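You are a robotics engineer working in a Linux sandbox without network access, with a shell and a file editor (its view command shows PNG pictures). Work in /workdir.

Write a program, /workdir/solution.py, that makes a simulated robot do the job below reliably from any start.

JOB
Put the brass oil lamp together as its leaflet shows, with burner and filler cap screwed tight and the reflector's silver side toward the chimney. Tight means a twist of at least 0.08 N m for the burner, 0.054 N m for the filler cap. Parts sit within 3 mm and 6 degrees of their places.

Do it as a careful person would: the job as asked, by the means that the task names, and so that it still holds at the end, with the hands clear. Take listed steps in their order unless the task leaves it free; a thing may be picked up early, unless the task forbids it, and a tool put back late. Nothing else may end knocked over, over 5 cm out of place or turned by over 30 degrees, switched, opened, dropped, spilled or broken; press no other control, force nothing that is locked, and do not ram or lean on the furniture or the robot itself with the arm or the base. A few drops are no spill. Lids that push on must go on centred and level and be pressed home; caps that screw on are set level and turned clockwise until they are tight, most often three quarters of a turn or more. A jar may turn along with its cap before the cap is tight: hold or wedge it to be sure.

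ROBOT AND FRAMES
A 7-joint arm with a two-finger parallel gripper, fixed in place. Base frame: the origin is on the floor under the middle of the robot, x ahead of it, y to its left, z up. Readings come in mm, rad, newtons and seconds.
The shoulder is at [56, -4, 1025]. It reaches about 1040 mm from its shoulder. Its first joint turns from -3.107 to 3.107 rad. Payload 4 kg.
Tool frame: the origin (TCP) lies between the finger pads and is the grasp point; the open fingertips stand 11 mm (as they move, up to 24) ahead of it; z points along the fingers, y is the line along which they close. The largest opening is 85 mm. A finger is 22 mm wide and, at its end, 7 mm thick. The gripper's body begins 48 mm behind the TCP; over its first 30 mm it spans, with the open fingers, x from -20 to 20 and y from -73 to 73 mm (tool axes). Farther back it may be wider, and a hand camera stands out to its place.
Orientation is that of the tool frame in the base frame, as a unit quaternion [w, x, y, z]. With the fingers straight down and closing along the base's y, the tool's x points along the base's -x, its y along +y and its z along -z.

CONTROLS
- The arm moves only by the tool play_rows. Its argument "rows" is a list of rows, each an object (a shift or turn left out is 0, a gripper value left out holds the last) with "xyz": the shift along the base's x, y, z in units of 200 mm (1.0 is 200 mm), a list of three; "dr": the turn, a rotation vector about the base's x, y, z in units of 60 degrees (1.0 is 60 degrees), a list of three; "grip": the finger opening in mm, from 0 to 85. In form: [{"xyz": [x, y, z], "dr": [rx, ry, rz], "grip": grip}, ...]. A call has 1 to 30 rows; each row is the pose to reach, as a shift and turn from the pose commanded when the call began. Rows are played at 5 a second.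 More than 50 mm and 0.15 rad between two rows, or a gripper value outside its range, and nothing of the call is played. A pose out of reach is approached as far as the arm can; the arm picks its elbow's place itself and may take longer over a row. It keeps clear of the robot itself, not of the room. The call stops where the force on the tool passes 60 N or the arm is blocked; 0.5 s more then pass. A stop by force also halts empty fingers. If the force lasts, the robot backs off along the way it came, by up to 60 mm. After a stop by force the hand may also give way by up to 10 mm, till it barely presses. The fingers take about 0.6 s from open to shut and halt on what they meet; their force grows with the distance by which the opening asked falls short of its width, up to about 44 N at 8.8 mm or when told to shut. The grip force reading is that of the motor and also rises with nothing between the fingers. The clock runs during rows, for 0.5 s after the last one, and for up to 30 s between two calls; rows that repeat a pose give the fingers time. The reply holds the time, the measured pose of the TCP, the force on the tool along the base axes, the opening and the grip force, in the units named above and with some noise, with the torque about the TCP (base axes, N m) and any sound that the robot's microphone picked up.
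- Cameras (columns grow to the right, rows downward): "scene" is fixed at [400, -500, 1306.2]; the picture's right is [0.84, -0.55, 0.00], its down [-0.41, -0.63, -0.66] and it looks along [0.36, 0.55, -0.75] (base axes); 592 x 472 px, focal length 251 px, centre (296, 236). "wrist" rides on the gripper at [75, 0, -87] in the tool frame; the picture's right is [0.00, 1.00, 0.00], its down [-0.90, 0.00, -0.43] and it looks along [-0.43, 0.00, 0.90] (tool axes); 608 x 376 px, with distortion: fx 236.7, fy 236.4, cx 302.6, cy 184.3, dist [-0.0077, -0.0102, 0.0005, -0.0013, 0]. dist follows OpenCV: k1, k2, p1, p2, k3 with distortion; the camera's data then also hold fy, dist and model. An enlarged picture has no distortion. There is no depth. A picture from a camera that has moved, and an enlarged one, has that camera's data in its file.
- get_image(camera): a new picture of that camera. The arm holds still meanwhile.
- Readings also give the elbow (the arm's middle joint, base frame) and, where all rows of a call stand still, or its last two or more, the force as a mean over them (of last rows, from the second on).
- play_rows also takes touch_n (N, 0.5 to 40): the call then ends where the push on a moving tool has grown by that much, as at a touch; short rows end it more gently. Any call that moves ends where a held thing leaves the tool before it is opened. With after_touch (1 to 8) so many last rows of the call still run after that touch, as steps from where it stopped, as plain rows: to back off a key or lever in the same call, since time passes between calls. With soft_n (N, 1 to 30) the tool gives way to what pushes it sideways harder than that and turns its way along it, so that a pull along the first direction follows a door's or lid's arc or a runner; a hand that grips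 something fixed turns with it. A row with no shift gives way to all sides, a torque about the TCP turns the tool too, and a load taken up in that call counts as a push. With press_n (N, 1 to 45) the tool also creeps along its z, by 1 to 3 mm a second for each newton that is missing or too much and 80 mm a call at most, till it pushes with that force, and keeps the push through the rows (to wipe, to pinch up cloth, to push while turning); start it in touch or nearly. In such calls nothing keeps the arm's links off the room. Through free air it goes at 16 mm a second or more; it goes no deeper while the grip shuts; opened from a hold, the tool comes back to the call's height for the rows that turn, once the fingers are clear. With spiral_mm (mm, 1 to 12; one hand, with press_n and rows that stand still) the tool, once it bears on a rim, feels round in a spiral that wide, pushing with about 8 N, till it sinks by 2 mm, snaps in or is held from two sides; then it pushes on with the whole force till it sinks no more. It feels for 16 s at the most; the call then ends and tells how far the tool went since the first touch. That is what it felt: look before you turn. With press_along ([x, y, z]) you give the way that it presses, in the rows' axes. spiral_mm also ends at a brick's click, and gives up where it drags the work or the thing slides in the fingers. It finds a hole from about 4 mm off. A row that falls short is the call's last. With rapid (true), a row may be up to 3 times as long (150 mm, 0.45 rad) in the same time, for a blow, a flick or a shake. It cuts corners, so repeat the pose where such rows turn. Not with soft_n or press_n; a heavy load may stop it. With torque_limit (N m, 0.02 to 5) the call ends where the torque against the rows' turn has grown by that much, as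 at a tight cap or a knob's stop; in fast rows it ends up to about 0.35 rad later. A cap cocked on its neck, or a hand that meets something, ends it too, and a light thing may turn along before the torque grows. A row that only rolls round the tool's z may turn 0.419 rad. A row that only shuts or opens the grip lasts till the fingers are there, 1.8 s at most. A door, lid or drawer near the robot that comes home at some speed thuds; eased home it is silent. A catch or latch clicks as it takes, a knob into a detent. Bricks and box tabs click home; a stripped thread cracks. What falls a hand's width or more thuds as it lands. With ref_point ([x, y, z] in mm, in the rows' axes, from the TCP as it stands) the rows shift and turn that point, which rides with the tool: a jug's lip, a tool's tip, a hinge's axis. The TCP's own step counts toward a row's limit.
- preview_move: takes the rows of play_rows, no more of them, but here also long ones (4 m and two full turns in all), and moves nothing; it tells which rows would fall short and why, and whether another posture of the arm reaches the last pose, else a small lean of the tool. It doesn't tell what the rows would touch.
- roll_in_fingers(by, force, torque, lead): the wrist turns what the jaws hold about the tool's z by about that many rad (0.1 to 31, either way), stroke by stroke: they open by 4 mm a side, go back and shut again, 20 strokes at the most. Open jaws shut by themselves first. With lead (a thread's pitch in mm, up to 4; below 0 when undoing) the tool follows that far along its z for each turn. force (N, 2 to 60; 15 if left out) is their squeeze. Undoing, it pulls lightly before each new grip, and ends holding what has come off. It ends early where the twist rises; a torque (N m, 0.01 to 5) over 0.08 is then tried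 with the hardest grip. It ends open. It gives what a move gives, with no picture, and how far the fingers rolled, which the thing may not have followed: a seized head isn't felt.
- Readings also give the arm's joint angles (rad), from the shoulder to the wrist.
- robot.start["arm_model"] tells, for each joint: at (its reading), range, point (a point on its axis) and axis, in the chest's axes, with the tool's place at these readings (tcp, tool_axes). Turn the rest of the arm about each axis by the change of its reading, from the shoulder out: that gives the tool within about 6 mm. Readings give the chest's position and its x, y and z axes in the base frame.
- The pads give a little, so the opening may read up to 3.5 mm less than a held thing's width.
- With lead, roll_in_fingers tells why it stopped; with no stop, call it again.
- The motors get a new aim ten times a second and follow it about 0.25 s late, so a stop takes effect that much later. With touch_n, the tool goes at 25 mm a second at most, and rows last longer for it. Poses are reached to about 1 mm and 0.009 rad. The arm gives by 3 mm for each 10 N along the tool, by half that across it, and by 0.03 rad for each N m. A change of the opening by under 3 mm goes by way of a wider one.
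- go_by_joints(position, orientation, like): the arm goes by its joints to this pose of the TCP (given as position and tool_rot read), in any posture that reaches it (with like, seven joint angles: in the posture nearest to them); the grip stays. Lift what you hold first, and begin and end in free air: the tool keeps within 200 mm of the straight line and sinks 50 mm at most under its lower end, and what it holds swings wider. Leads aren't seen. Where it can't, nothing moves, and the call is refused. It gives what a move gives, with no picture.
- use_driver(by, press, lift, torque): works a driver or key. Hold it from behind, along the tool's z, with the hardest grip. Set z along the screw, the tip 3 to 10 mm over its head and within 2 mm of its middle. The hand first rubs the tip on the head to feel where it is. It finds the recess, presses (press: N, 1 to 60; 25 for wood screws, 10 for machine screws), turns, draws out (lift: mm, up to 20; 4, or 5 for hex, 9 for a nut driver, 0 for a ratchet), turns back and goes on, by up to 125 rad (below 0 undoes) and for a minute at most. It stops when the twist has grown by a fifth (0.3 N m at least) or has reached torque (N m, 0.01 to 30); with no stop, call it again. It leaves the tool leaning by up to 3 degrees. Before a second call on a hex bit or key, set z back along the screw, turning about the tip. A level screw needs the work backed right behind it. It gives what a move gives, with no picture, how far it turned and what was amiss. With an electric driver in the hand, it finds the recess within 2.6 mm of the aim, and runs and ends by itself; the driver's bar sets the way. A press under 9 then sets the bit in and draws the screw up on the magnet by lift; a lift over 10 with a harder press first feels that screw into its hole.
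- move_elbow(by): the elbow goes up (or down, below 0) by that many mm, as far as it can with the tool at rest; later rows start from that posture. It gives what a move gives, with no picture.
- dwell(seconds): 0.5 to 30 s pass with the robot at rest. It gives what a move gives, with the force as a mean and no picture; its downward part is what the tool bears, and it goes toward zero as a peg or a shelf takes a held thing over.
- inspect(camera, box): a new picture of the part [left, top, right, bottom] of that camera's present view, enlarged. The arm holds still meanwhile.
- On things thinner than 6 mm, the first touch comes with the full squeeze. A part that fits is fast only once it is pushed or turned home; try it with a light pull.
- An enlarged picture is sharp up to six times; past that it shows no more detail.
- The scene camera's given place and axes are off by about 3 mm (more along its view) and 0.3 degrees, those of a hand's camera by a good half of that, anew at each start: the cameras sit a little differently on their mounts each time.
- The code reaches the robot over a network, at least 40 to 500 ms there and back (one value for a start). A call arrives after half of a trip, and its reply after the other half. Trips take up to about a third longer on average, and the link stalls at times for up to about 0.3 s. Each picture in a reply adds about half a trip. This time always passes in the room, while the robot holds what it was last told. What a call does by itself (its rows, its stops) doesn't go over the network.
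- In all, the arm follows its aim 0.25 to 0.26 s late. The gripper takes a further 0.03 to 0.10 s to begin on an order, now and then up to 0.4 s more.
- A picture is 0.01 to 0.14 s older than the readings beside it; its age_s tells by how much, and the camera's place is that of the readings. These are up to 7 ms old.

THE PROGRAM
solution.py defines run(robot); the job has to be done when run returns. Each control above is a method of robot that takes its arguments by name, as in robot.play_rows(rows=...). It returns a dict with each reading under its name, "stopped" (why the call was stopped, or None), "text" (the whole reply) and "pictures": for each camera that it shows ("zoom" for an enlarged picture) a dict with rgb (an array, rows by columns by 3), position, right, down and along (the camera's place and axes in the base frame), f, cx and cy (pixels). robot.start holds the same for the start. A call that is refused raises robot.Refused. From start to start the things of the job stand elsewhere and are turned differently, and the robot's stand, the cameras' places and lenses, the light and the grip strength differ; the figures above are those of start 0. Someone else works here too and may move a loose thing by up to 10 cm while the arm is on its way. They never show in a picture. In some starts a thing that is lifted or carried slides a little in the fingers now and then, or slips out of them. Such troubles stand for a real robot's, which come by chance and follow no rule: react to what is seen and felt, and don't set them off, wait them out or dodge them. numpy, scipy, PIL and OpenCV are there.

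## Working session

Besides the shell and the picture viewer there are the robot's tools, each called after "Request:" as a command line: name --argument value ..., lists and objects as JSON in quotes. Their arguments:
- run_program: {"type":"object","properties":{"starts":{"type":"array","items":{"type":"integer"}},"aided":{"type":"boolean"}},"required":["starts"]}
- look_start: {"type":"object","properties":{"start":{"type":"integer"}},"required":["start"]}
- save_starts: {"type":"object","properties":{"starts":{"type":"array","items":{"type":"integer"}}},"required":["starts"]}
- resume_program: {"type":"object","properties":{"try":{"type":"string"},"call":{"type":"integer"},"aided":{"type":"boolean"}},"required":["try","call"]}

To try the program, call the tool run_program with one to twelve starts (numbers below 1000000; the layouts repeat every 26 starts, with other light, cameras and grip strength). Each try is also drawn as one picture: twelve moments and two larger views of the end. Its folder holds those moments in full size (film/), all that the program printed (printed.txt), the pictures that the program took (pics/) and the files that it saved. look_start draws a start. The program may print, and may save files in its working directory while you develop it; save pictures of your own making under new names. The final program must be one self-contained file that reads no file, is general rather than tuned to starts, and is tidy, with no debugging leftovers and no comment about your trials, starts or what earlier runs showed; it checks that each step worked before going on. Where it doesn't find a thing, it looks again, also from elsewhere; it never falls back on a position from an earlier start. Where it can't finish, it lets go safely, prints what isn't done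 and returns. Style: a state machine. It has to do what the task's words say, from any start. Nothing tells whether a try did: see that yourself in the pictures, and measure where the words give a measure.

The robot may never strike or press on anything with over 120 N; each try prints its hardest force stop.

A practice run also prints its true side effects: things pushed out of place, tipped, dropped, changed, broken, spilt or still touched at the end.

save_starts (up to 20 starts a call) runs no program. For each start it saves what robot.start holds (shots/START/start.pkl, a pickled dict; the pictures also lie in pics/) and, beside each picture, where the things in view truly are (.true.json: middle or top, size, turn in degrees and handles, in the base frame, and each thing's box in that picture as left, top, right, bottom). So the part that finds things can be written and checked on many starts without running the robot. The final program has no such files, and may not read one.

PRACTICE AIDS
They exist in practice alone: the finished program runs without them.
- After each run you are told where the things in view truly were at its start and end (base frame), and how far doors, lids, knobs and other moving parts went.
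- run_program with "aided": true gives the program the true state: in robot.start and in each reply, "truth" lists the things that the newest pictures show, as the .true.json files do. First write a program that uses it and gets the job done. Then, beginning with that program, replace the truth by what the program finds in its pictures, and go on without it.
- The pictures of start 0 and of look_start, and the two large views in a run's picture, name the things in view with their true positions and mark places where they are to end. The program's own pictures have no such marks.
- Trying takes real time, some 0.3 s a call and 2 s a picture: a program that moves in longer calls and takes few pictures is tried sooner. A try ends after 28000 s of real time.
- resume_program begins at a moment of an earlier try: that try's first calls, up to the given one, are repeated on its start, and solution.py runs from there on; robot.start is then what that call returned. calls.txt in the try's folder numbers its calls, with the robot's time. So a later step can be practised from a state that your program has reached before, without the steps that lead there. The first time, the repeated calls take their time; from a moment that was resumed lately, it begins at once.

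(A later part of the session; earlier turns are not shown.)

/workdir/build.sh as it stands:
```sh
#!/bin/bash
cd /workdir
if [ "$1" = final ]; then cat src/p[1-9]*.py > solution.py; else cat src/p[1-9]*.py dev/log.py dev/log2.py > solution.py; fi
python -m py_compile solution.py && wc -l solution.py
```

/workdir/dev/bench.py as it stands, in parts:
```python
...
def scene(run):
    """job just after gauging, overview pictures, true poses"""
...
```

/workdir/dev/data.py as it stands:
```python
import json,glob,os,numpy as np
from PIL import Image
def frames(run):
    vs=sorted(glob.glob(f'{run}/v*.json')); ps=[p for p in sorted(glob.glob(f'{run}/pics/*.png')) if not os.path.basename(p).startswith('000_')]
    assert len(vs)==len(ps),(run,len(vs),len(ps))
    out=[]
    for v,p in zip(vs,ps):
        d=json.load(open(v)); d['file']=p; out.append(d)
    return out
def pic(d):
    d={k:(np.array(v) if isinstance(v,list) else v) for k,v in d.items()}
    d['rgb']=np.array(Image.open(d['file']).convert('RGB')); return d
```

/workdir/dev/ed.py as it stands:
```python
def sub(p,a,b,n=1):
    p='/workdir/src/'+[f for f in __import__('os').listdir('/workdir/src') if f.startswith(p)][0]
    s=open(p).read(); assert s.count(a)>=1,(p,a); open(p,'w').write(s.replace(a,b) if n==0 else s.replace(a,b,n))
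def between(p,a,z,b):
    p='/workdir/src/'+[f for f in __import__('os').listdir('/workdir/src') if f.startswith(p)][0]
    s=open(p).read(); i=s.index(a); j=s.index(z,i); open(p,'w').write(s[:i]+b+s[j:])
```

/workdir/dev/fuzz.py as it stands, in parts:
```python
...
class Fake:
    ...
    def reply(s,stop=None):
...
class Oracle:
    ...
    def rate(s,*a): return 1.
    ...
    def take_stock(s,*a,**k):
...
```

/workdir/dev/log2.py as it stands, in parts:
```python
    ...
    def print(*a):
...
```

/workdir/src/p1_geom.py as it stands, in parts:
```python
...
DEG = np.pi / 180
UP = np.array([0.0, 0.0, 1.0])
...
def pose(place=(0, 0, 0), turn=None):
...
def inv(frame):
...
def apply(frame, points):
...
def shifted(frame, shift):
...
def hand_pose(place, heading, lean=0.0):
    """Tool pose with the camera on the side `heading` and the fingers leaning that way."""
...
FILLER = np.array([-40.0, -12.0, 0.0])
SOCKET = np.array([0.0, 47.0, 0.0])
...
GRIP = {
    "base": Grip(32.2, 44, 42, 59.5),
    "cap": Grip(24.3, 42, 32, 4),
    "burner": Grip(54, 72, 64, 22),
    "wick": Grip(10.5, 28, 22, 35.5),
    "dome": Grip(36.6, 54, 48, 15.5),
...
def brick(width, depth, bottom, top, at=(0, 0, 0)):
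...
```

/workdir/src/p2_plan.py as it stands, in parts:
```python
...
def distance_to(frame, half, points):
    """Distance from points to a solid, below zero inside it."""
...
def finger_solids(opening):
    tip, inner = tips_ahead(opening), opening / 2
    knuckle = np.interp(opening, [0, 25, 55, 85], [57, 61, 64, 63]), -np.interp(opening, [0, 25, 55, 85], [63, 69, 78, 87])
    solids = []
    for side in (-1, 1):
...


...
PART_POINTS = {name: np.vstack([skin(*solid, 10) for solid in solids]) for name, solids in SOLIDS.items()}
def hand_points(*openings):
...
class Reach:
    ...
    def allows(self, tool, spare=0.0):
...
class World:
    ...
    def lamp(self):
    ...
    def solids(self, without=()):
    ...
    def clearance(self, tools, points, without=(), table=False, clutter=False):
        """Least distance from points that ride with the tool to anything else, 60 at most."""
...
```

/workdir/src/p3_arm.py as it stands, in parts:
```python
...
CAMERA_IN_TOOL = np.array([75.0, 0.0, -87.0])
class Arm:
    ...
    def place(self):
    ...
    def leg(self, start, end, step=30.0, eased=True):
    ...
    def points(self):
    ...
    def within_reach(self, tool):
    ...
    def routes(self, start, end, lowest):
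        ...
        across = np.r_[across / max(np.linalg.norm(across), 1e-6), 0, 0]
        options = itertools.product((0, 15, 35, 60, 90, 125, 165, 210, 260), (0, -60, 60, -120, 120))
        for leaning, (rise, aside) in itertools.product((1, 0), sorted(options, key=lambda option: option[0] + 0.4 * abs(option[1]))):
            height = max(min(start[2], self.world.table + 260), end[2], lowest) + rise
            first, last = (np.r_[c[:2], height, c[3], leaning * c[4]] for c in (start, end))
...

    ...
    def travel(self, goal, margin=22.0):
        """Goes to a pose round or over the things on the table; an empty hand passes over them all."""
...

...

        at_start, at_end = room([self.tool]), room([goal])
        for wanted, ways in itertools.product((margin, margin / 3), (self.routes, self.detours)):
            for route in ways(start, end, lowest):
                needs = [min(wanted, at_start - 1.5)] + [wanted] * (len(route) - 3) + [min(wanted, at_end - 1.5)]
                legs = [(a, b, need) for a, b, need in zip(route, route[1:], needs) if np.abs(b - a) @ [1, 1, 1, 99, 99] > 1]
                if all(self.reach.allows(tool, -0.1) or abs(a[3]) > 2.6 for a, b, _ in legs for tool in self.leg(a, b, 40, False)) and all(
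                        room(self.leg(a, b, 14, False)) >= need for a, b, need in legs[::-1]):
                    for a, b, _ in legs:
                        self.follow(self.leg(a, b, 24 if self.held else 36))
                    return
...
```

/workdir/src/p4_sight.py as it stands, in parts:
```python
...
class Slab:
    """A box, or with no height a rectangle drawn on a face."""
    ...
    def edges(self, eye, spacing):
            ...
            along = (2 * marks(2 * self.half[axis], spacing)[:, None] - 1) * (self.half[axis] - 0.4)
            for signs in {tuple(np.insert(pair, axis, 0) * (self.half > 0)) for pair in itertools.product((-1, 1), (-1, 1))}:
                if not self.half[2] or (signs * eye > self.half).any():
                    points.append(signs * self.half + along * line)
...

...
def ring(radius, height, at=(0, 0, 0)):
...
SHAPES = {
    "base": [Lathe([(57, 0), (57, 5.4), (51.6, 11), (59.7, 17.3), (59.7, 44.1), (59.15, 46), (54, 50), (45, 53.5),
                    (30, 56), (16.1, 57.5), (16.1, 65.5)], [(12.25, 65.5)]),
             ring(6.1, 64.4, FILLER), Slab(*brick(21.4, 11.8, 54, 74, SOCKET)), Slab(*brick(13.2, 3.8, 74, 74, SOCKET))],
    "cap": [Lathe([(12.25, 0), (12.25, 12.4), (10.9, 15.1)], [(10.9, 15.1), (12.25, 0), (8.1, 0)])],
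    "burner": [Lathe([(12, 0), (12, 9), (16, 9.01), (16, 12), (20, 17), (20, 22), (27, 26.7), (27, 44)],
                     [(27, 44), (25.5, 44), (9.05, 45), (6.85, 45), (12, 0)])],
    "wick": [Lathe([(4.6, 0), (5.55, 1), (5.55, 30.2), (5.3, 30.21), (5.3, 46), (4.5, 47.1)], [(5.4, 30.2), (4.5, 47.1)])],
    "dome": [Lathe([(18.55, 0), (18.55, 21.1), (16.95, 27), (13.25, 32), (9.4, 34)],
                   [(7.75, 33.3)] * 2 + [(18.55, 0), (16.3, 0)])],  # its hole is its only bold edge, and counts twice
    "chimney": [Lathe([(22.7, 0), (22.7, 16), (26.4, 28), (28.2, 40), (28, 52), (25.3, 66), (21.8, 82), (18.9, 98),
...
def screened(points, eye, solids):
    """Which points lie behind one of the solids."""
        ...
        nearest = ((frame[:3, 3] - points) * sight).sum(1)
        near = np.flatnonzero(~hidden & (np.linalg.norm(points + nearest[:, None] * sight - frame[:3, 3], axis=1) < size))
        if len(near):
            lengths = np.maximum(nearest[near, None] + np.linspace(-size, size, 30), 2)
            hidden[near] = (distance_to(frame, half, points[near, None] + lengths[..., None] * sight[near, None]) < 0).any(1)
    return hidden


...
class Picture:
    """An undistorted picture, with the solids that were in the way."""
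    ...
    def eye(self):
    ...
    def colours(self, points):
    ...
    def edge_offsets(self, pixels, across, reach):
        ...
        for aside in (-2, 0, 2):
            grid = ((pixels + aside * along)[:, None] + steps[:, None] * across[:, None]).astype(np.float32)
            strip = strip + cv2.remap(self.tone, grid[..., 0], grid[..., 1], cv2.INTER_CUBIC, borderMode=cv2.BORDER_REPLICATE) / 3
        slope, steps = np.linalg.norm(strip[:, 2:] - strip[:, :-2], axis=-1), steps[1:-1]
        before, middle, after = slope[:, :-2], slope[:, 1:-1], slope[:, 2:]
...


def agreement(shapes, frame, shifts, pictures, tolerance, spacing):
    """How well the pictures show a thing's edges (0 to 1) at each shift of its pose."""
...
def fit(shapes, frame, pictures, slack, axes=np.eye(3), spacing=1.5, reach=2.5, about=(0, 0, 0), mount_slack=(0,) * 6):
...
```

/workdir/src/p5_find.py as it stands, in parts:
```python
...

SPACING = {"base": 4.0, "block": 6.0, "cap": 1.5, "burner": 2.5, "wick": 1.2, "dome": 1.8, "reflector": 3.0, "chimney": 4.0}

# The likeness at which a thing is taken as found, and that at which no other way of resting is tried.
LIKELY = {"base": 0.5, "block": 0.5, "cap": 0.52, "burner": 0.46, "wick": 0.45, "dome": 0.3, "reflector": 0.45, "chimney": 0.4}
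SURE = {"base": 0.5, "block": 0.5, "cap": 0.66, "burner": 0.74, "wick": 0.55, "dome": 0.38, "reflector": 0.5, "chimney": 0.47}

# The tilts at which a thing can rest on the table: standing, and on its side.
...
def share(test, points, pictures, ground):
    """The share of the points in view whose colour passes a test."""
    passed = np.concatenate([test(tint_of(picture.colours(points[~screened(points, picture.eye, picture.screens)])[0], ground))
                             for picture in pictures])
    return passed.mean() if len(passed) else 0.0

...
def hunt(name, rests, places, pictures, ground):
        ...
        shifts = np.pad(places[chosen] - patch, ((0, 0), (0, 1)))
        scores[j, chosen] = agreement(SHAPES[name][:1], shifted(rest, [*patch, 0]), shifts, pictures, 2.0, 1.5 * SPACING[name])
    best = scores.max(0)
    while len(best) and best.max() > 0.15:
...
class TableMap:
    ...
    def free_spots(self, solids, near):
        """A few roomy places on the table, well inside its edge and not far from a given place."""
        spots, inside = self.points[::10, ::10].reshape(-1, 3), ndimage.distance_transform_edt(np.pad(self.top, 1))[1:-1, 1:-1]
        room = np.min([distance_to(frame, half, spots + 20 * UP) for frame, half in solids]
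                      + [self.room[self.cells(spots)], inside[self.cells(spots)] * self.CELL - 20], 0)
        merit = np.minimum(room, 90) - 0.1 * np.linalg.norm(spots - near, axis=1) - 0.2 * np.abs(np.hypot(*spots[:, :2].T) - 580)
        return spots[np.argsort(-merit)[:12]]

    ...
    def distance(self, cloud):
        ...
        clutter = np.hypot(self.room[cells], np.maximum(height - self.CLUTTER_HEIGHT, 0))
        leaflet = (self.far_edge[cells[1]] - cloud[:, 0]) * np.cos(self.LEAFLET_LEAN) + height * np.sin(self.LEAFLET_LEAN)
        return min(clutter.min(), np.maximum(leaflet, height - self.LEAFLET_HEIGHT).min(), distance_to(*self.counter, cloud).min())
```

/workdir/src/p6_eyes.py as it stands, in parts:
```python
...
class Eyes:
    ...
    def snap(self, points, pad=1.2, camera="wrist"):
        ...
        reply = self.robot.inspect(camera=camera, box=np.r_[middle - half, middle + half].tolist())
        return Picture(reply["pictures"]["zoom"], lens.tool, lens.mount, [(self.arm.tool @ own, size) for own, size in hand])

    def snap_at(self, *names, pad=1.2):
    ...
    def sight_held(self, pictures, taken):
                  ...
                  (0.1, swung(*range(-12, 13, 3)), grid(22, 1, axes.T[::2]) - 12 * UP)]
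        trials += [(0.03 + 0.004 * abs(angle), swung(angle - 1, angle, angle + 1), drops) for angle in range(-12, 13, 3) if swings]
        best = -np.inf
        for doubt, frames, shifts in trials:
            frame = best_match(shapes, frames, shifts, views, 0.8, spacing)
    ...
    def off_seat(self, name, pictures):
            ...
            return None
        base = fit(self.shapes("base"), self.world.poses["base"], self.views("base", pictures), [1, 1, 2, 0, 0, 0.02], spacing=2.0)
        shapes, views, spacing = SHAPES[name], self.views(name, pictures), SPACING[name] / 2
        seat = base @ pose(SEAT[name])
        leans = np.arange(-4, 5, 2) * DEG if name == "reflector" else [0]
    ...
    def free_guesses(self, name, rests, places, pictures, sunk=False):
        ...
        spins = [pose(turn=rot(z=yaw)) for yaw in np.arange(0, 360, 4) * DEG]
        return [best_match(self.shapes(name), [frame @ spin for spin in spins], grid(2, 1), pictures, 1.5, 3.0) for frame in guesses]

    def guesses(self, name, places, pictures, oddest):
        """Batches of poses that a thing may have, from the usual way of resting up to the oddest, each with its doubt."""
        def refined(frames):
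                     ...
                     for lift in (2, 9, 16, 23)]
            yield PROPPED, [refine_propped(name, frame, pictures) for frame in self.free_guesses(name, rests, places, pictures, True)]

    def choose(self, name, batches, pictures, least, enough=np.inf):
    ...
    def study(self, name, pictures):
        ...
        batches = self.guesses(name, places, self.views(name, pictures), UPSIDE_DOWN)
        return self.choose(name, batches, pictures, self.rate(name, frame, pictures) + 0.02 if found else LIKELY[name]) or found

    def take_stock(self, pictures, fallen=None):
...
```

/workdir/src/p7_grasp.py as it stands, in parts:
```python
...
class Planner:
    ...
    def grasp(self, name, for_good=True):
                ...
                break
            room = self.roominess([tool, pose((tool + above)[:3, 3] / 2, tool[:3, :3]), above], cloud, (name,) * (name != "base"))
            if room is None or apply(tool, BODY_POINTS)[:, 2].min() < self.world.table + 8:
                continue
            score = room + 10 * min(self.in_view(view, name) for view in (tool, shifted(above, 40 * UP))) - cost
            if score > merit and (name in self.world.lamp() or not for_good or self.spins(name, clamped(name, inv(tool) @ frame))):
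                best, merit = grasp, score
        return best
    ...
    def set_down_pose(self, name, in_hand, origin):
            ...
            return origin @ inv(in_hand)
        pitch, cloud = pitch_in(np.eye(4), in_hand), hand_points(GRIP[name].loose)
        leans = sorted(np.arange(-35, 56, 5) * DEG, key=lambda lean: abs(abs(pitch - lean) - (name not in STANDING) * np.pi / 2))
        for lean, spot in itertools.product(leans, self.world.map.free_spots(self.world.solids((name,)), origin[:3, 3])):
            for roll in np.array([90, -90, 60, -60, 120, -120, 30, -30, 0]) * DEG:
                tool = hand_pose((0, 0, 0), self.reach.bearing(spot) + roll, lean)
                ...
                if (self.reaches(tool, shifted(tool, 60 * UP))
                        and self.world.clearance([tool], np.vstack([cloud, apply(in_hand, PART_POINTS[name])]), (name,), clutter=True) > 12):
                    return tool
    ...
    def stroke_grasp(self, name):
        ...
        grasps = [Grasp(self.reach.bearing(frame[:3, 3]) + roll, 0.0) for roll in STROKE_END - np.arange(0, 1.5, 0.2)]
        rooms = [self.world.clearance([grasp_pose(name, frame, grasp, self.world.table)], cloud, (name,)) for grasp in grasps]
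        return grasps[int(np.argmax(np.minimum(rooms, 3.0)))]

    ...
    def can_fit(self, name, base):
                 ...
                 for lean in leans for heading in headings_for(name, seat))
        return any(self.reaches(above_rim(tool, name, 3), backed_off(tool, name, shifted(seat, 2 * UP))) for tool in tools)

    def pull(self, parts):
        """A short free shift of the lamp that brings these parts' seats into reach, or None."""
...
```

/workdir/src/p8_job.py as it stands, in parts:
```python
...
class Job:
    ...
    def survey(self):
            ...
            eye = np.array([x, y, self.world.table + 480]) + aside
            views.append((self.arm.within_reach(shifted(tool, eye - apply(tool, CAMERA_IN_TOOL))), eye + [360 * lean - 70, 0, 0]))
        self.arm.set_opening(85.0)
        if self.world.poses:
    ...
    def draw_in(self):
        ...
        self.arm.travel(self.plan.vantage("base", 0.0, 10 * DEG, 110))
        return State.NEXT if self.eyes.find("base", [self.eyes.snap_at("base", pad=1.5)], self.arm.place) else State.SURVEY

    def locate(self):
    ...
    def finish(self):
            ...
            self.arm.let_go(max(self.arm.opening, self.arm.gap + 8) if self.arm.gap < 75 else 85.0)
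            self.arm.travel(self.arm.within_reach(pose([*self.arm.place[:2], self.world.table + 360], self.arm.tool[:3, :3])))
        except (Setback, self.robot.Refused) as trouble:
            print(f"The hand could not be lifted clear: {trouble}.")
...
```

```bash
cd /workdir && cat > /tmp/tidy.py <<'E'
import sys; sys.path.insert(0,'dev')
from ed import sub
sub('p2','''    knuckle = np.interp(opening, [0, 25, 55, 85], [57, 61, 64, 63]), -np.interp(opening, [0, 25, 55, 85], [63, 69, 78, 87])
''','''    knuckle = [np.interp(opening, [0, 25, 55, 85], places) for places in ([57, 61, 64, 63], [-63, -69, -78, -87])]
''')
sub('p3','''        options = itertools.product((0, 15, 35, 60, 90, 125, 165, 210, 260), (0, -60, 60, -120, 120))
        for leaning, (rise, aside) in itertools.product((1, 0), sorted(options, key=lambda option: option[0] + 0.4 * abs(option[1]))):
''','''        options = sorted(itertools.product((0, 15, 35, 60, 90, 125, 165, 210, 260), (0, -60, 60, -120, 120)),
                         key=lambda option: option[0] + 0.4 * abs(option[1]))
        for leaning, (rise, aside) in itertools.product((1, 0), options):
''')
sub('p3','''        at_start, at_end = room([self.tool]), room([goal])
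''','''        def in_reach(a, b):
            return abs(a[3]) > 2.6 or all(self.reach.allows(tool, -0.1) for tool in self.leg(a, b, 40, False))

        at_start, at_end = room([self.tool]), room([goal])
''')
sub('p3','''                legs = [(a, b, need) for a, b, need in zip(route, route[1:], needs) if np.abs(b - a) @ [1, 1, 1, 99, 99] > 1]
                if all(self.reach.allows(tool, -0.1) or abs(a[3]) > 2.6 for a, b, _ in legs for tool in self.leg(a, b, 40, False)) and all(
                        room(self.leg(a, b, 14, False)) >= need for a, b, need in legs[::-1]):
''','''                legs = [(a, b, need) for a, b, need in zip(route, route[1:], needs)
                        if np.abs(b - a) @ [1, 1, 1, 99, 99] > 1]
                if (all(in_reach(a, b) for a, b, _ in legs)
                        and all(room(self.leg(a, b, 14, False)) >= need for a, b, need in legs[::-1])):
''')
sub('p4','''            for signs in {tuple(np.insert(pair, axis, 0) * (self.half > 0)) for pair in itertools.product((-1, 1), (-1, 1))}:
''','''            pairs = itertools.product((-1, 1), (-1, 1))
            for signs in {tuple(np.insert(pair, axis, 0) * (self.half > 0)) for pair in pairs}:
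''')
sub('p4','''             ring(6.1, 64.4, FILLER), Slab(*brick(21.4, 11.8, 54, 74, SOCKET)), Slab(*brick(13.2, 3.8, 74, 74, SOCKET))],
''','''             ring(6.1, 64.4, FILLER),
             Slab(*brick(21.4, 11.8, 54, 74, SOCKET)), Slab(*brick(13.2, 3.8, 74, 74, SOCKET))],
''')
sub('p4','''(5.3, 46), (4.5, 47.1)], [(5.4, 30.2), (4.5, 47.1)])],
''','''(5.3, 46), (4.5, 47.1)],
                   [(5.4, 30.2), (4.5, 47.1)])],
''')
sub('p4','''        near = np.flatnonzero(~hidden & (np.linalg.norm(points + nearest[:, None] * sight - frame[:3, 3], axis=1) < size))
''','''        passing = np.linalg.norm(points + nearest[:, None] * sight - frame[:3, 3], axis=1)
        near = np.flatnonzero(~hidden & (passing < size))
''')
sub('p4','''            hidden[near] = (distance_to(frame, half, points[near, None] + lengths[..., None] * sight[near, None]) < 0).any(1)
''','''            rays = points[near, None] + lengths[..., None] * sight[near, None]
            hidden[near] = (distance_to(frame, half, rays) < 0).any(1)
''')
sub('p4','''            grid = ((pixels + aside * along)[:, None] + steps[:, None] * across[:, None]).astype(np.float32)
            strip = strip + cv2.remap(self.tone, grid[..., 0], grid[..., 1], cv2.INTER_CUBIC, borderMode=cv2.BORDER_REPLICATE) / 3
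''','''            lines = ((pixels + aside * along)[:, None] + steps[:, None] * across[:, None]).astype(np.float32)
            strip = strip + cv2.remap(self.tone, lines[..., 0], lines[..., 1], cv2.INTER_CUBIC,
                                      borderMode=cv2.BORDER_REPLICATE) / 3
''')
sub('p5','''"burner": 2.5, "wick": 1.2,''','''"burner": 2.5,
           "wick": 1.2,''')
sub('p5','''"burner": 0.46, "wick": 0.45,''','''"burner": 0.46,
          "wick": 0.45,''')
sub('p5','''"burner": 0.74, "wick": 0.55,''','''"burner": 0.74,
        "wick": 0.55,''')
sub('p5','''    passed = np.concatenate([test(tint_of(picture.colours(points[~screened(points, picture.eye, picture.screens)])[0], ground))
                             for picture in pictures])
''','''    colours = [picture.colours(points[~screened(points, picture.eye, picture.screens)])[0] for picture in pictures]
    passed = test(tint_of(np.vstack(colours), ground))
''')
sub('p5','''        scores[j, chosen] = agreement(SHAPES[name][:1], shifted(rest, [*patch, 0]), shifts, pictures, 2.0, 1.5 * SPACING[name])
''','''        frame = shifted(rest, [*patch, 0])
        scores[j, chosen] = agreement(SHAPES[name][:1], frame, shifts, pictures, 2.0, 1.5 * SPACING[name])
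''')
sub('p5','''        spots, inside = self.points[::10, ::10].reshape(-1, 3), ndimage.distance_transform_edt(np.pad(self.top, 1))[1:-1, 1:-1]
''','''        spots = self.points[::10, ::10].reshape(-1, 3)
        inside = ndimage.distance_transform_edt(np.pad(self.top, 1))[1:-1, 1:-1]
''')
sub('p5','''        merit = np.minimum(room, 90) - 0.1 * np.linalg.norm(spots - near, axis=1) - 0.2 * np.abs(np.hypot(*spots[:, :2].T) - 580)
''','''        stretch = np.abs(np.hypot(*spots[:, :2].T) - 580)
        merit = np.minimum(room, 90) - 0.1 * np.linalg.norm(spots - near, axis=1) - 0.2 * stretch
''')
sub('p5','''        leaflet = (self.far_edge[cells[1]] - cloud[:, 0]) * np.cos(self.LEAFLET_LEAN) + height * np.sin(self.LEAFLET_LEAN)
        return min(clutter.min(), np.maximum(leaflet, height - self.LEAFLET_HEIGHT).min(), distance_to(*self.counter, cloud).min())
''','''        before = self.far_edge[cells[1]] - cloud[:, 0]
        leaflet = np.maximum(before * np.cos(self.LEAFLET_LEAN) + height * np.sin(self.LEAFLET_LEAN),
                             height - self.LEAFLET_HEIGHT)
        return min(clutter.min(), leaflet.min(), distance_to(*self.counter, cloud).min())
''')
sub('p6','''        return Picture(reply["pictures"]["zoom"], lens.tool, lens.mount, [(self.arm.tool @ own, size) for own, size in hand])
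''','''        screens = [(self.arm.tool @ own, size) for own, size in hand]
        return Picture(reply["pictures"]["zoom"], lens.tool, lens.mount, screens)
''')
sub('p6','''drops) for angle in range(-12, 13, 3) if swings]
''','''drops)
                   for angle in range(-12, 13, 3) if swings]
''')
sub('p6','''        base = fit(self.shapes("base"), self.world.poses["base"], self.views("base", pictures), [1, 1, 2, 0, 0, 0.02], spacing=2.0)
''','''        base = fit(self.shapes("base"), self.world.poses["base"], self.views("base", pictures),
                   [1, 1, 2, 0, 0, 0.02], spacing=2.0)
''')
sub('p6','''pictures, 1.5, 3.0) for frame in guesses]
''','''pictures, 1.5, 3.0)
                for frame in guesses]
''')
sub('p6','''"""Batches of poses that a thing may have, from the usual way of resting up to the oddest, each with its doubt."""''',
'''"""Batches of poses that a thing may have, each with its doubt, from the usual way of resting to the oddest."""''')
sub('p6','''            yield PROPPED, [refine_propped(name, frame, pictures) for frame in self.free_guesses(name, rests, places, pictures, True)]
''','''            frames = self.free_guesses(name, rests, places, pictures, sunk=True)
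            yield PROPPED, [refine_propped(name, frame, pictures) for frame in frames]
''')
sub('p6','''        return self.choose(name, batches, pictures, self.rate(name, frame, pictures) + 0.02 if found else LIKELY[name]) or found
''','''        least = self.rate(name, frame, pictures) + 0.02 if found else LIKELY[name]
        return self.choose(name, batches, pictures, least) or found
''')
sub('p7','''            room = self.roominess([tool, pose((tool + above)[:3, 3] / 2, tool[:3, :3]), above], cloud, (name,) * (name != "base"))
''','''            halfway = pose((tool + above)[:3, 3] / 2, tool[:3, :3])
            room = self.roominess([tool, halfway, above], cloud, (name,) * (name != "base"))
''')
sub('p7','''            if score > merit and (name in self.world.lamp() or not for_good or self.spins(name, clamped(name, inv(tool) @ frame))):
''','''            to_fit = for_good and name not in self.world.lamp()
            if score > merit and (not to_fit or self.spins(name, clamped(name, inv(tool) @ frame))):
''')
sub('p7','''        leans = sorted(np.arange(-35, 56, 5) * DEG, key=lambda lean: abs(abs(pitch - lean) - (name not in STANDING) * np.pi / 2))
        for lean, spot in itertools.product(leans, self.world.map.free_spots(self.world.solids((name,)), origin[:3, 3])):
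''','''        cloud = np.vstack([cloud, apply(in_hand, PART_POINTS[name])])
        tilt = 0.0 if name in STANDING else np.pi / 2
        leans = sorted(np.arange(-35, 56, 5) * DEG, key=lambda lean: abs(abs(pitch - lean) - tilt))
        spots = self.world.map.free_spots(self.world.solids((name,)), origin[:3, 3])
        for lean, spot in itertools.product(leans, spots):
''')
sub('p7','''        pitch, cloud = pitch_in(np.eye(4), in_hand), hand_points(GRIP[name].loose)
        cloud = np.vstack([cloud, apply(in_hand, PART_POINTS[name])])
        tilt = 0.0 if name in STANDING else np.pi / 2
''','''        cloud = np.vstack([hand_points(GRIP[name].loose), apply(in_hand, PART_POINTS[name])])
        pitch, tilt = pitch_in(np.eye(4), in_hand), 0.0 if name in STANDING else np.pi / 2
''')
sub('p7','''self.world.clearance([tool], np.vstack([cloud, apply(in_hand, PART_POINTS[name])]), (name,), clutter=True) > 12):''',
'''self.world.clearance([tool], cloud, (name,), clutter=True) > 12):''')
sub('p7','''        rooms = [self.world.clearance([grasp_pose(name, frame, grasp, self.world.table)], cloud, (name,)) for grasp in grasps]
''','''        tools = [grasp_pose(name, frame, grasp, self.world.table) for grasp in grasps]
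        rooms = [self.world.clearance([tool], cloud, (name,)) for tool in tools]
''')
sub('p7','''        return any(self.reaches(above_rim(tool, name, 3), backed_off(tool, name, shifted(seat, 2 * UP))) for tool in tools)
''','''        return any(self.reaches(above_rim(tool, name, 3), backed_off(tool, name, shifted(seat, 2 * UP)))
                   for tool in tools)
''')
sub('p8','''            views.append((self.arm.within_reach(shifted(tool, eye - apply(tool, CAMERA_IN_TOOL))), eye + [360 * lean - 70, 0, 0]))
''','''            tool = self.arm.within_reach(shifted(tool, eye - apply(tool, CAMERA_IN_TOOL)))
            views.append((tool, eye + [360 * lean - 70, 0, 0]))
''')
sub('p8','''        return State.NEXT if self.eyes.find("base", [self.eyes.snap_at("base", pad=1.5)], self.arm.place) else State.SURVEY
''','''        found = self.eyes.find("base", [self.eyes.snap_at("base", pad=1.5)], self.arm.place)
        return State.NEXT if found else State.SURVEY
''')
sub('p8','''            self.arm.travel(self.arm.within_reach(pose([*self.arm.place[:2], self.world.table + 360], self.arm.tool[:3, :3])))
''','''            clear = pose([*self.arm.place[:2], self.world.table + 360], self.arm.tool[:3, :3])
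            self.arm.travel(self.arm.within_reach(clear))
''')
E
python /tmp/tidy.py && ./build.sh final && awk 'length>120{print FILENAME":"FNR": "$0}' src/*.py; diff -r keep/src_042 src | grep -c '^>'; cat dev/fz.sh; sed -n 1,40p dev/fuzz.py
```

```text
1757 solution.py
75
#!/bin/bash
# fz.sh first last mode : two halves in parallel
cd /workdir; m=$(( ($1+$2)/2 ))
timeout 560 python dev/fuzz.py $1 $m $3 > /tmp/f1.txt 2>&1 &
timeout 560 python dev/fuzz.py $m $2 $3 > /tmp/f2.txt 2>&1; wait
cat /tmp/f1.txt /tmp/f2.txt > /tmp/f.txt; cut -c1-4 /tmp/f.txt | sort | uniq -c | tr '\n' ' '; echo
"""Kinematic fuzz of the planner: real state machine, perfect eyes, ideal arm.  fuzz.py first last [mode]"""
import sys,os,glob,pickle,zlib,types,time,builtins
os.environ['OMP_NUM_THREADS']=os.environ['OPENBLAS_NUM_THREADS']='1'
SRC=os.environ.get('SRC','/workdir/src')
for _f in sorted(glob.glob(SRC+'/p[1-9]*.py')): exec(compile(open(_f).read(),_f,'exec'))
np.set_printoptions(precision=2,suppress=True,linewidth=200)
def layouts():
    try: return pickle.load(open('/workdir/dev/layouts.pkl','rb'))
    except OSError: pass
    out={}
    for r in sorted(glob.glob('/workdir/runs/0[234]*_start*'))[::-1]:
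        s=int(r.split('start')[1])%26; sn=sorted(glob.glob(r+'/snap*.bin'))
        if s in out or not sn: continue
        d=pickle.loads(zlib.decompress(open(sn[0],'rb').read()))
        if len(d['world']['poses'])==8 and not d['world']['on_lamp']: out[s]=(d['world']['poses'],d['map'])
    pickle.dump(out,open('/workdir/dev/layouts.pkl','wb')); return out
L=layouts()
LEAF={0:(939,-235,-93),1:(943,14,-98),2:(903,-63,-81),3:(925,-47,-84),4:(894,-114,-82),5:(845,-11,-101),6:(962,-117,-100),7:(900,-31,-92),8:(950,-146,-86),9:(968,-9,-97),10:(971,-28,-93),11:(942,-91,-80),12:(919,-205,-104),13:(945,-33,-91),14:(982,55,-99),15:(906,-13,-93),16:(889,22,-91),17:(894,-55,-96),18:(935,-168,-83),19:(895,-98,-88),20:(921,-143,-88),21:(888,-185,-77),22:(928,-148,-82),23:(891,-75,-89),24:(892,-106,-87),25:(961,-192,-75)}
def room_of(s,m):
    P=m.points[m.top>0]; x=round((P[:,0].min()-30)/50)*50+30; y=round((P[:,1].max()-10)/50)*50+10 if s!=17 else 210; lx,ly,yaw=LEAF[s]
    foot=pose([lx,ly,740],rot(z=(yaw+90)*DEG))@pose([-96,0,0],rot(y=27*DEG))
    return {'board':span_box(x+255,x+290,y+43,1500,0,1029),'counter':span_box(x+254,1500,y+43,1500,0,863),'leaflet':(foot@pose([2,0,148]),np.array([2,210,148.]))}
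class Refused(Exception): pass
class Fake:
    Refused=Refused
    def __init__(s,start,rng):
        s.start=start; w,x,y,z=start['tool_rot']; s.tool=pose(start['position'],Rotation.from_quat([x,y,z,w]).as_matrix()); s.gap=85.; s.rng=rng
        s.left={n:rng.uniform(4.5,9) for n in THREADED}; s.tz=0; s.calls=0; s.worst=(999,''); s.bad=[]
    def reply(s,stop=None):
        x,y,z,w=Rotation.from_matrix(s.tool[:3,:3]).as_quat(); s.calls+=1
        return {'position':s.tool[:3,3].tolist(),'tool_rot':[w,x,y,z],'finger_gap':s.gap,'joint angles':list(s.job.arm.reach.joints(s.tool)),'stopped':stop,'text':'','contact_force':[0,0,0],'ft_torque':[0,0,s.tz],'mean force':[0,0,0]}
    def dwell(s,seconds): return s.reply()
    def go_by_joints(s,position,orientation,like):
        w,x,y,z=orientation; s.tool=pose(position,Rotation.from_quat([x,y,z,w]).as_matrix()); return s.reply()
    def play_rows(s,rows,**o):
        j=s.job; a=j.arm; t0=s.tool.copy(); stop=None; prev=(np.zeros(3),np.zeros(3)); cloud=a.points()
        for r in rows:
            d,t=np.array(r['xyz'])*200,np.array(r['dr'])*60*DEG
            if np.linalg.norm(d-prev[0])>50 or np.linalg.norm(turn_of(rot(*t)@rot(*prev[1]).T))>0.15: raise Refused('row too long')
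            prev=d,t
```

```bash
cd /workdir && (SRC=/workdir/keep/src_042 timeout 400 python dev/fuzz.py 0 10 late > /tmp/a.txt 2>&1 & timeout 400 python dev/fuzz.py 0 10 late > /tmp/b.txt 2>&1; wait); cut -c1-170 /tmp/a.txt | head -12; echo; diff <(sed -E 's/[0-9.]+ ?s\b//g' /tmp/a.txt) <(sed -E 's/[0-9.]+ ?s\b//g' /tmp/b.txt) | cut -c1-200 | head; sed -n 1,40p dev/off.py
```

```text
OK   0 L0 ['', 'base->[ 693. -196.]'] base [ 659. -173.] drawn 22 calls 185 9s [] [] [] (48, 'board', 'CARRY', 'reflector')
OK   1 L1 ['', 'block->[711. 162.]'] base [637.  -7.] drawn 0 calls 169 3s [] [] [] (94, 'leaflet', 'PICK', 'reflector')
OK   2 L2 ['', 'dome->[ 611. -133.]'] base [ 675. -223.] drawn 18 calls 177 5s [] [] [] (77, 'leaflet', 'PICK', 'reflector')
OK   3 L3 ['', 'dome->[576. -68.]'] base [706. -49.] drawn 14 calls 180 6s [] [] [] (49, 'leaflet', 'PICK', 'burner')
OK   4 L4 ['', 'chimney->[ 572. -241.]'] base [677. -66.] drawn 0 calls 174 4s [] [] [] (96, 'leaflet', 'SCREW', 'burner')
OK   5 L5 ['', 'base->[496.  77.]'] base [535.  57.] drawn 0 calls 169 3s [] [] [] (53, 'leaflet', 'PICK', 'chimney')
OK   6 L6 ['', 'block->[661. 105.]'] base [620. -30.] drawn 0 calls 174 3s [] [] [] (61, 'leaflet', 'PICK', 'burner')
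OK   7 L7 ['', 'dome->[583.  17.]'] base [ 643. -183.] drawn 0 calls 175 3s [] [] [] (64, 'board', 'CARRY', 'reflector')
OK   8 L8 ['', 'base->[ 771. -137.]'] base [ 685. -120.] drawn 80 calls 180 5s [] [] [] (69, 'board', 'CARRY', 'reflector')
OK   9 L9 ['', 'dome->[792.  76.]'] base [746. -89.] drawn 48 calls 178 4s [] [] [] (32, 'board', 'LOCATE', 'reflector')

from d6 import *
import types,time,re,pickle
def make(run,mount=None):
    fs,M=setup(run); s=int(run.split('start')[1])%26
    st=pickle.load(open(f'/workdir/shots/{s}/start.pkl','rb')); w=World(); rb=types.SimpleNamespace(start=st); arm=Arm(rb,w); e=Eyes(rb,arm,w); e.mount[:]=M
    return fs,w,arm,e,Planner(arm,w)
def calibrated(run):
    fs,w,arm,e,pl=make(run)
    sv=[P(f,e.mount) for f in fs[:8]]; w.map=TableMap(sv,740.); w.poses={k:tpose(fs[8]['truth'],k) for k in SOLIDS if k in fs[8]['truth']}
    w.put('base',e.calibrate([P(f,e.mount) for f in fs[8:12]]+sv))
    return fs,w,arm,e,pl
def state(run,call):
    """world from the truth at the last picture before `call`, arm at that picture"""
    fs,w,arm,e,pl=calibrated(run); f=[f for f in fs if f['call']<=call][-1]
    w.poses={k:shifted(tpose(f['truth'],k),(w.table-740)*UP) for k in SOLIDS if k in f['truth']}; w.map.mark_clutter(w.solids())
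    arm.tool=tool_of(f); arm.reply=dict(arm.reply); arm.reply['joint angles']=list(arm.reach.joints(arm.tool)); arm.gap=arm.opening=f['gap']
    return fs,w,arm,e,pl,f
def why(arm,goal,n=4):
    s=arm.coordinates(arm.tool,near=arm.roll); en=arm.coordinates(goal); w=arm.world
    low=w.table+215 if np.linalg.norm((en-s)[:2])>70 and not arm.held else 0
    for r in itertools.islice(arm.routes(s,en,low),n):
        print(np.array(r).round(1).tolist())
        for a,b in zip(r,r[1:]):
            bad=[arm.reach.joints(t).round(2) for t in arm.leg(a,b,40,False) if not arm.reach.allows(t,-.1)]
            print('   room',round(w.clearance(arm.leg(a,b,14,False),arm.points(),(arm.held,),True,True),1),bad[:1])
def snap(run,call):
    """job restored from a snapshot, and the frames"""
    import zlib
    fs,M=setup(run); s=int(run.split('start')[1])%26
    st=pickle.load(open(f'/workdir/shots/{s}/start.pkl','rb')); job=Job(types.SimpleNamespace(start=st))
    n=max(k for k in (int(p[-7:-4]) for p in glob.glob(run+'/snap*.bin')) if k<=call)
    d=pickle.loads(zlib.decompress(open(f'{run}/snap{n:03d}.bin','rb').read())); vars(job).update(d['job']); vars(job.world).update(d['world']); vars(job.arm).update(d['arm']); job.eyes.mount[:]=d['mount']
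    m=job.world.map=TableMap.__new__(TableMap); vars(m).update(d['map']); m.room=m.room.astype(float)
    m.points=np.stack(np.meshgrid(*[np.arange(a,b,m.CELL) for a,b in zip(m.LOW,m.HIGH)],[job.world.table],indexing='ij'),-1)[:,:,0]; m.mark_borders()
    return fs,job,job.world,job.eyes
def at(job,f):
    p=P(f,job.eyes.mount); job.arm.tool=p.tool; job.arm.gap=f['gap']
    if job.arm.held: job.world.put(job.arm.held,p.tool@job.arm.in_hand)
    return p
```

```bash
cd /workdir && sed -n 1,30p dev/d6.py | cut -c1-220; sed -n 1,30p dev/bench.py | cut -c1-240
```

```text
from vis import *
import pickle
def start_mount(run):
    d=json.load(open(f'{run}/pics/000_wrist.json')); s=int(run.split('start')[1])%26
    return d
def setup(run):
    fs=frames(run); f=fs[0]
    # stated mount from the first picture
    t=tool_of(f); M=inv(t)@pose(f['position'],Rotation.from_matrix(np.c_[f['right'],f['down'],f['along']]).as_matrix())
    return fs,M
if __name__=='__main__':
  for run in sys.argv[1:]:
    fs,M0=setup(run); print(run,fs[8]['quat'],fs[8]['right'],fs[8]['tcp'],fs[8]['position'])
    for use,zs in (('GAUGE',9),('GAUGE SURVEY',9),('GAUGE',0),('GAUGE SURVEY',0)):
        M=M0.copy(); B=tpose(fs[8]['truth'],'base'); ps=[P(f,M) for f in fs[:12] if f['tag'].split()[0] in use]
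        for r in (4,1.5): B=fit(SHAPES['base'],B,ps,[3,3,zs,0,0,.05],spacing=2,reach=r,mount_slack=[2,2,3,.004,.004,.004])
        print(' ',use,B[:3,3],M[:3,3],turn_of(NOM[:3,:3].T@M[:3,:3])/DEG,end=' ')
        V=[f for f in fs if f['tag'].startswith('VERIFY')][:4]
        for k in range(0,len(V),2):
            name=V[k]['tag'].split()[1]; vs=[P(f,M) for f in V[k:k+2]]; b=shifted(tpose(V[k]['truth'],'base'),[0,0,B[2,3]-740]); scr=[(b@pose(SEAT[name])@o,h) for o,h in SOLIDS[name]]
            for r in (2.5,1): b=fit(SHAPES['base'],b,[v.past(scr) for v in vs],[2,2,2,0,0,.05],spacing=2,reach=r)
            F=b@pose(SEAT[name]); F=fit(SHAPES[name],F,[v.past([(b@o,h) for o,h in SOLIDS['base']]) for v in vs],[1,1,2,0,0,0],spacing=SPACING[name]/2,reach=2)
            print(f'| {name} bz{b[2,3]-B[2,3]:.2f}',(inv(b@pose(SEAT[name]))@F)[:3,3],end=' ')
        print()
    ims=[draw(v,[('base',b),(name,F)],1.5) for v in vs]; cat(ims,f'/tmp/{run[-1]}.png',2)
from off import *
import zlib
LAY={k:v[0] for k,v in pickle.load(open('/workdir/dev/layouts.pkl','rb')).items()}
def runs(pat='03[3-9]_*'):
    return [r for p in pat.split() for r in sorted(glob.glob('/workdir/runs/'+p)) if len(glob.glob(r+'/snap*.bin'))>3 and len(glob.glob(r+'/pics/*.png'))>13]
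def scene(run):
    """job just after gauging, overview pictures, true poses"""
    fs,M=setup(run); k=[i for i,f in enumerate(fs) if f['tag'].startswith('GAUGE')][0]
    n=[f['call'] for f in fs[k:] if not f['tag'].startswith(('GAUGE','SURVEY'))][0]
    fs,job,w,e=snap(run,n); ps=[P(f,e.mount) for f in fs[k-8:k]]
    w.map=TableMap(ps,w.table)
    T={n:shifted(F,(w.table-740)*UP) for n,F in LAY[int(run.split('start')[1])%26].items()}
    return fs,job,w,e,ps,T
def err(name,F,G):
    m=middle_of(name); return np.linalg.norm(apply(F,m)-apply(G,m)), np.arccos(np.clip(F[:3,2]@G[:3,2],-1,1))/DEG
```

```bash
cd /workdir && head -8 dev/vis.py | cut -c1-200; cat > dev/same.py <<'E'
from bench import *
run='/workdir/runs/042_start53'
fs,job,w,e,ps,T=scene(run)
e.take_stock(ps,fallen='cap')
for k,F in w.poses.items(): print(k,np.round(F[:3,3],4),round(e.rate(k,F,ps),5))
print(w.map.free_spots(w.solids(),w.poses['cap'][:3,3])[:3], w.map.distance(np.array([[800,0,100.],[700,100,50]])))
print(e.study('dome',ps),w.poses['dome'][:3,3])
F=resting('cap',np.pi/2,0.3,w.table); F=shifted(F,[600,-200,0])
print(job.plan.set_down_pose('cap',inv(hand_pose([600,-200,770],0.3))@F,F).round(3))
E
cd dev && (SRC=/workdir/keep/src_042 timeout 500 python same.py > /tmp/a.txt 2>&1 & timeout 500 python same.py > /tmp/b.txt 2>&1; wait); cat /tmp/b.txt; diff /tmp/a.txt /tmp/b.txt && echo identical
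```

```text
import sys; sys.path.insert(0,'/workdir/dev'); sys.path.insert(0,'/workdir')
import glob as _g
for _f in sorted(_g.glob('/workdir/src/p[1-8]*.py')): exec(compile(open(_f).read(),_f,'exec'))
from data import *; from viz import cat
np.set_printoptions(precision=2,suppress=True,linewidth=200)
HH={'base':37,'cap':7.5,'burner':22.5,'wick':23.5,'dome':17,'chimney':82.5,'block':11}
def tpose(T,k):
    t=T[k]; R=rot(z=t['yaw']*DEG)
base [636.16  -8.82 740.  ] 0.84861
block [638.59 147.77 740.  ] 0.89953
reflector [698.   140.83 745.  ] 0.76715
burner [483.41 -17.95 740.  ] 0.90423
cap [ 594.13 -225.47  740.  ] 0.92126
wick [643.05 147.16 744.  ] 0.83692
chimney [ 691.74 -126.88  740.  ] 0.75646
dome [ 482.84 -236.03  740.  ] 0.58374
[[ 540. -130.  740.]
 [ 570. -130.  740.]
 [ 540. -160.  740.]] 70.34723265122898
True [ 482.87 -236.07  740.  ]
[[   0.1    -0.99    0.14  566.87]
 [  -0.57   -0.17   -0.81 -171.42]
 [   0.82    0.     -0.57  757.29]
 [   0.      0.      0.      1.  ]]
identical
```

```bash
cd /workdir && sed -i "s#_g.glob('/workdir/src/p\[1-8\]\*.py')#_g.glob(__import__('os').environ.get('SRC','/workdir/src')+'/p[1-8]*.py')#" dev/vis.py && sed -n 3p dev/vis.py && sed -i '1a print(share.__code__.co_filename,file=sys.stderr)' dev/same.py && cd dev && (SRC=/workdir/keep/src_042 timeout 500 python same.py > /tmp/a.txt & timeout 500 python same.py > /tmp/b.txt; wait); diff /tmp/a.txt /tmp/b.txt && echo identical; cd ..; ./build.sh final; cp -r src keep/src_043; cp solution.py keep/solution_043.py; md5sum solution.py
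```

```text
for _f in sorted(_g.glob(__import__('os').environ.get('SRC','/workdir/src')+'/p[1-8]*.py')): exec(compile(open(_f).read(),_f,'exec'))
identical
1757 solution.py
89f36f3466fee79d189cffbad77568de  solution.py
/workdir/src/p5_find.py
/workdir/keep/src_042/p5_find.py
```

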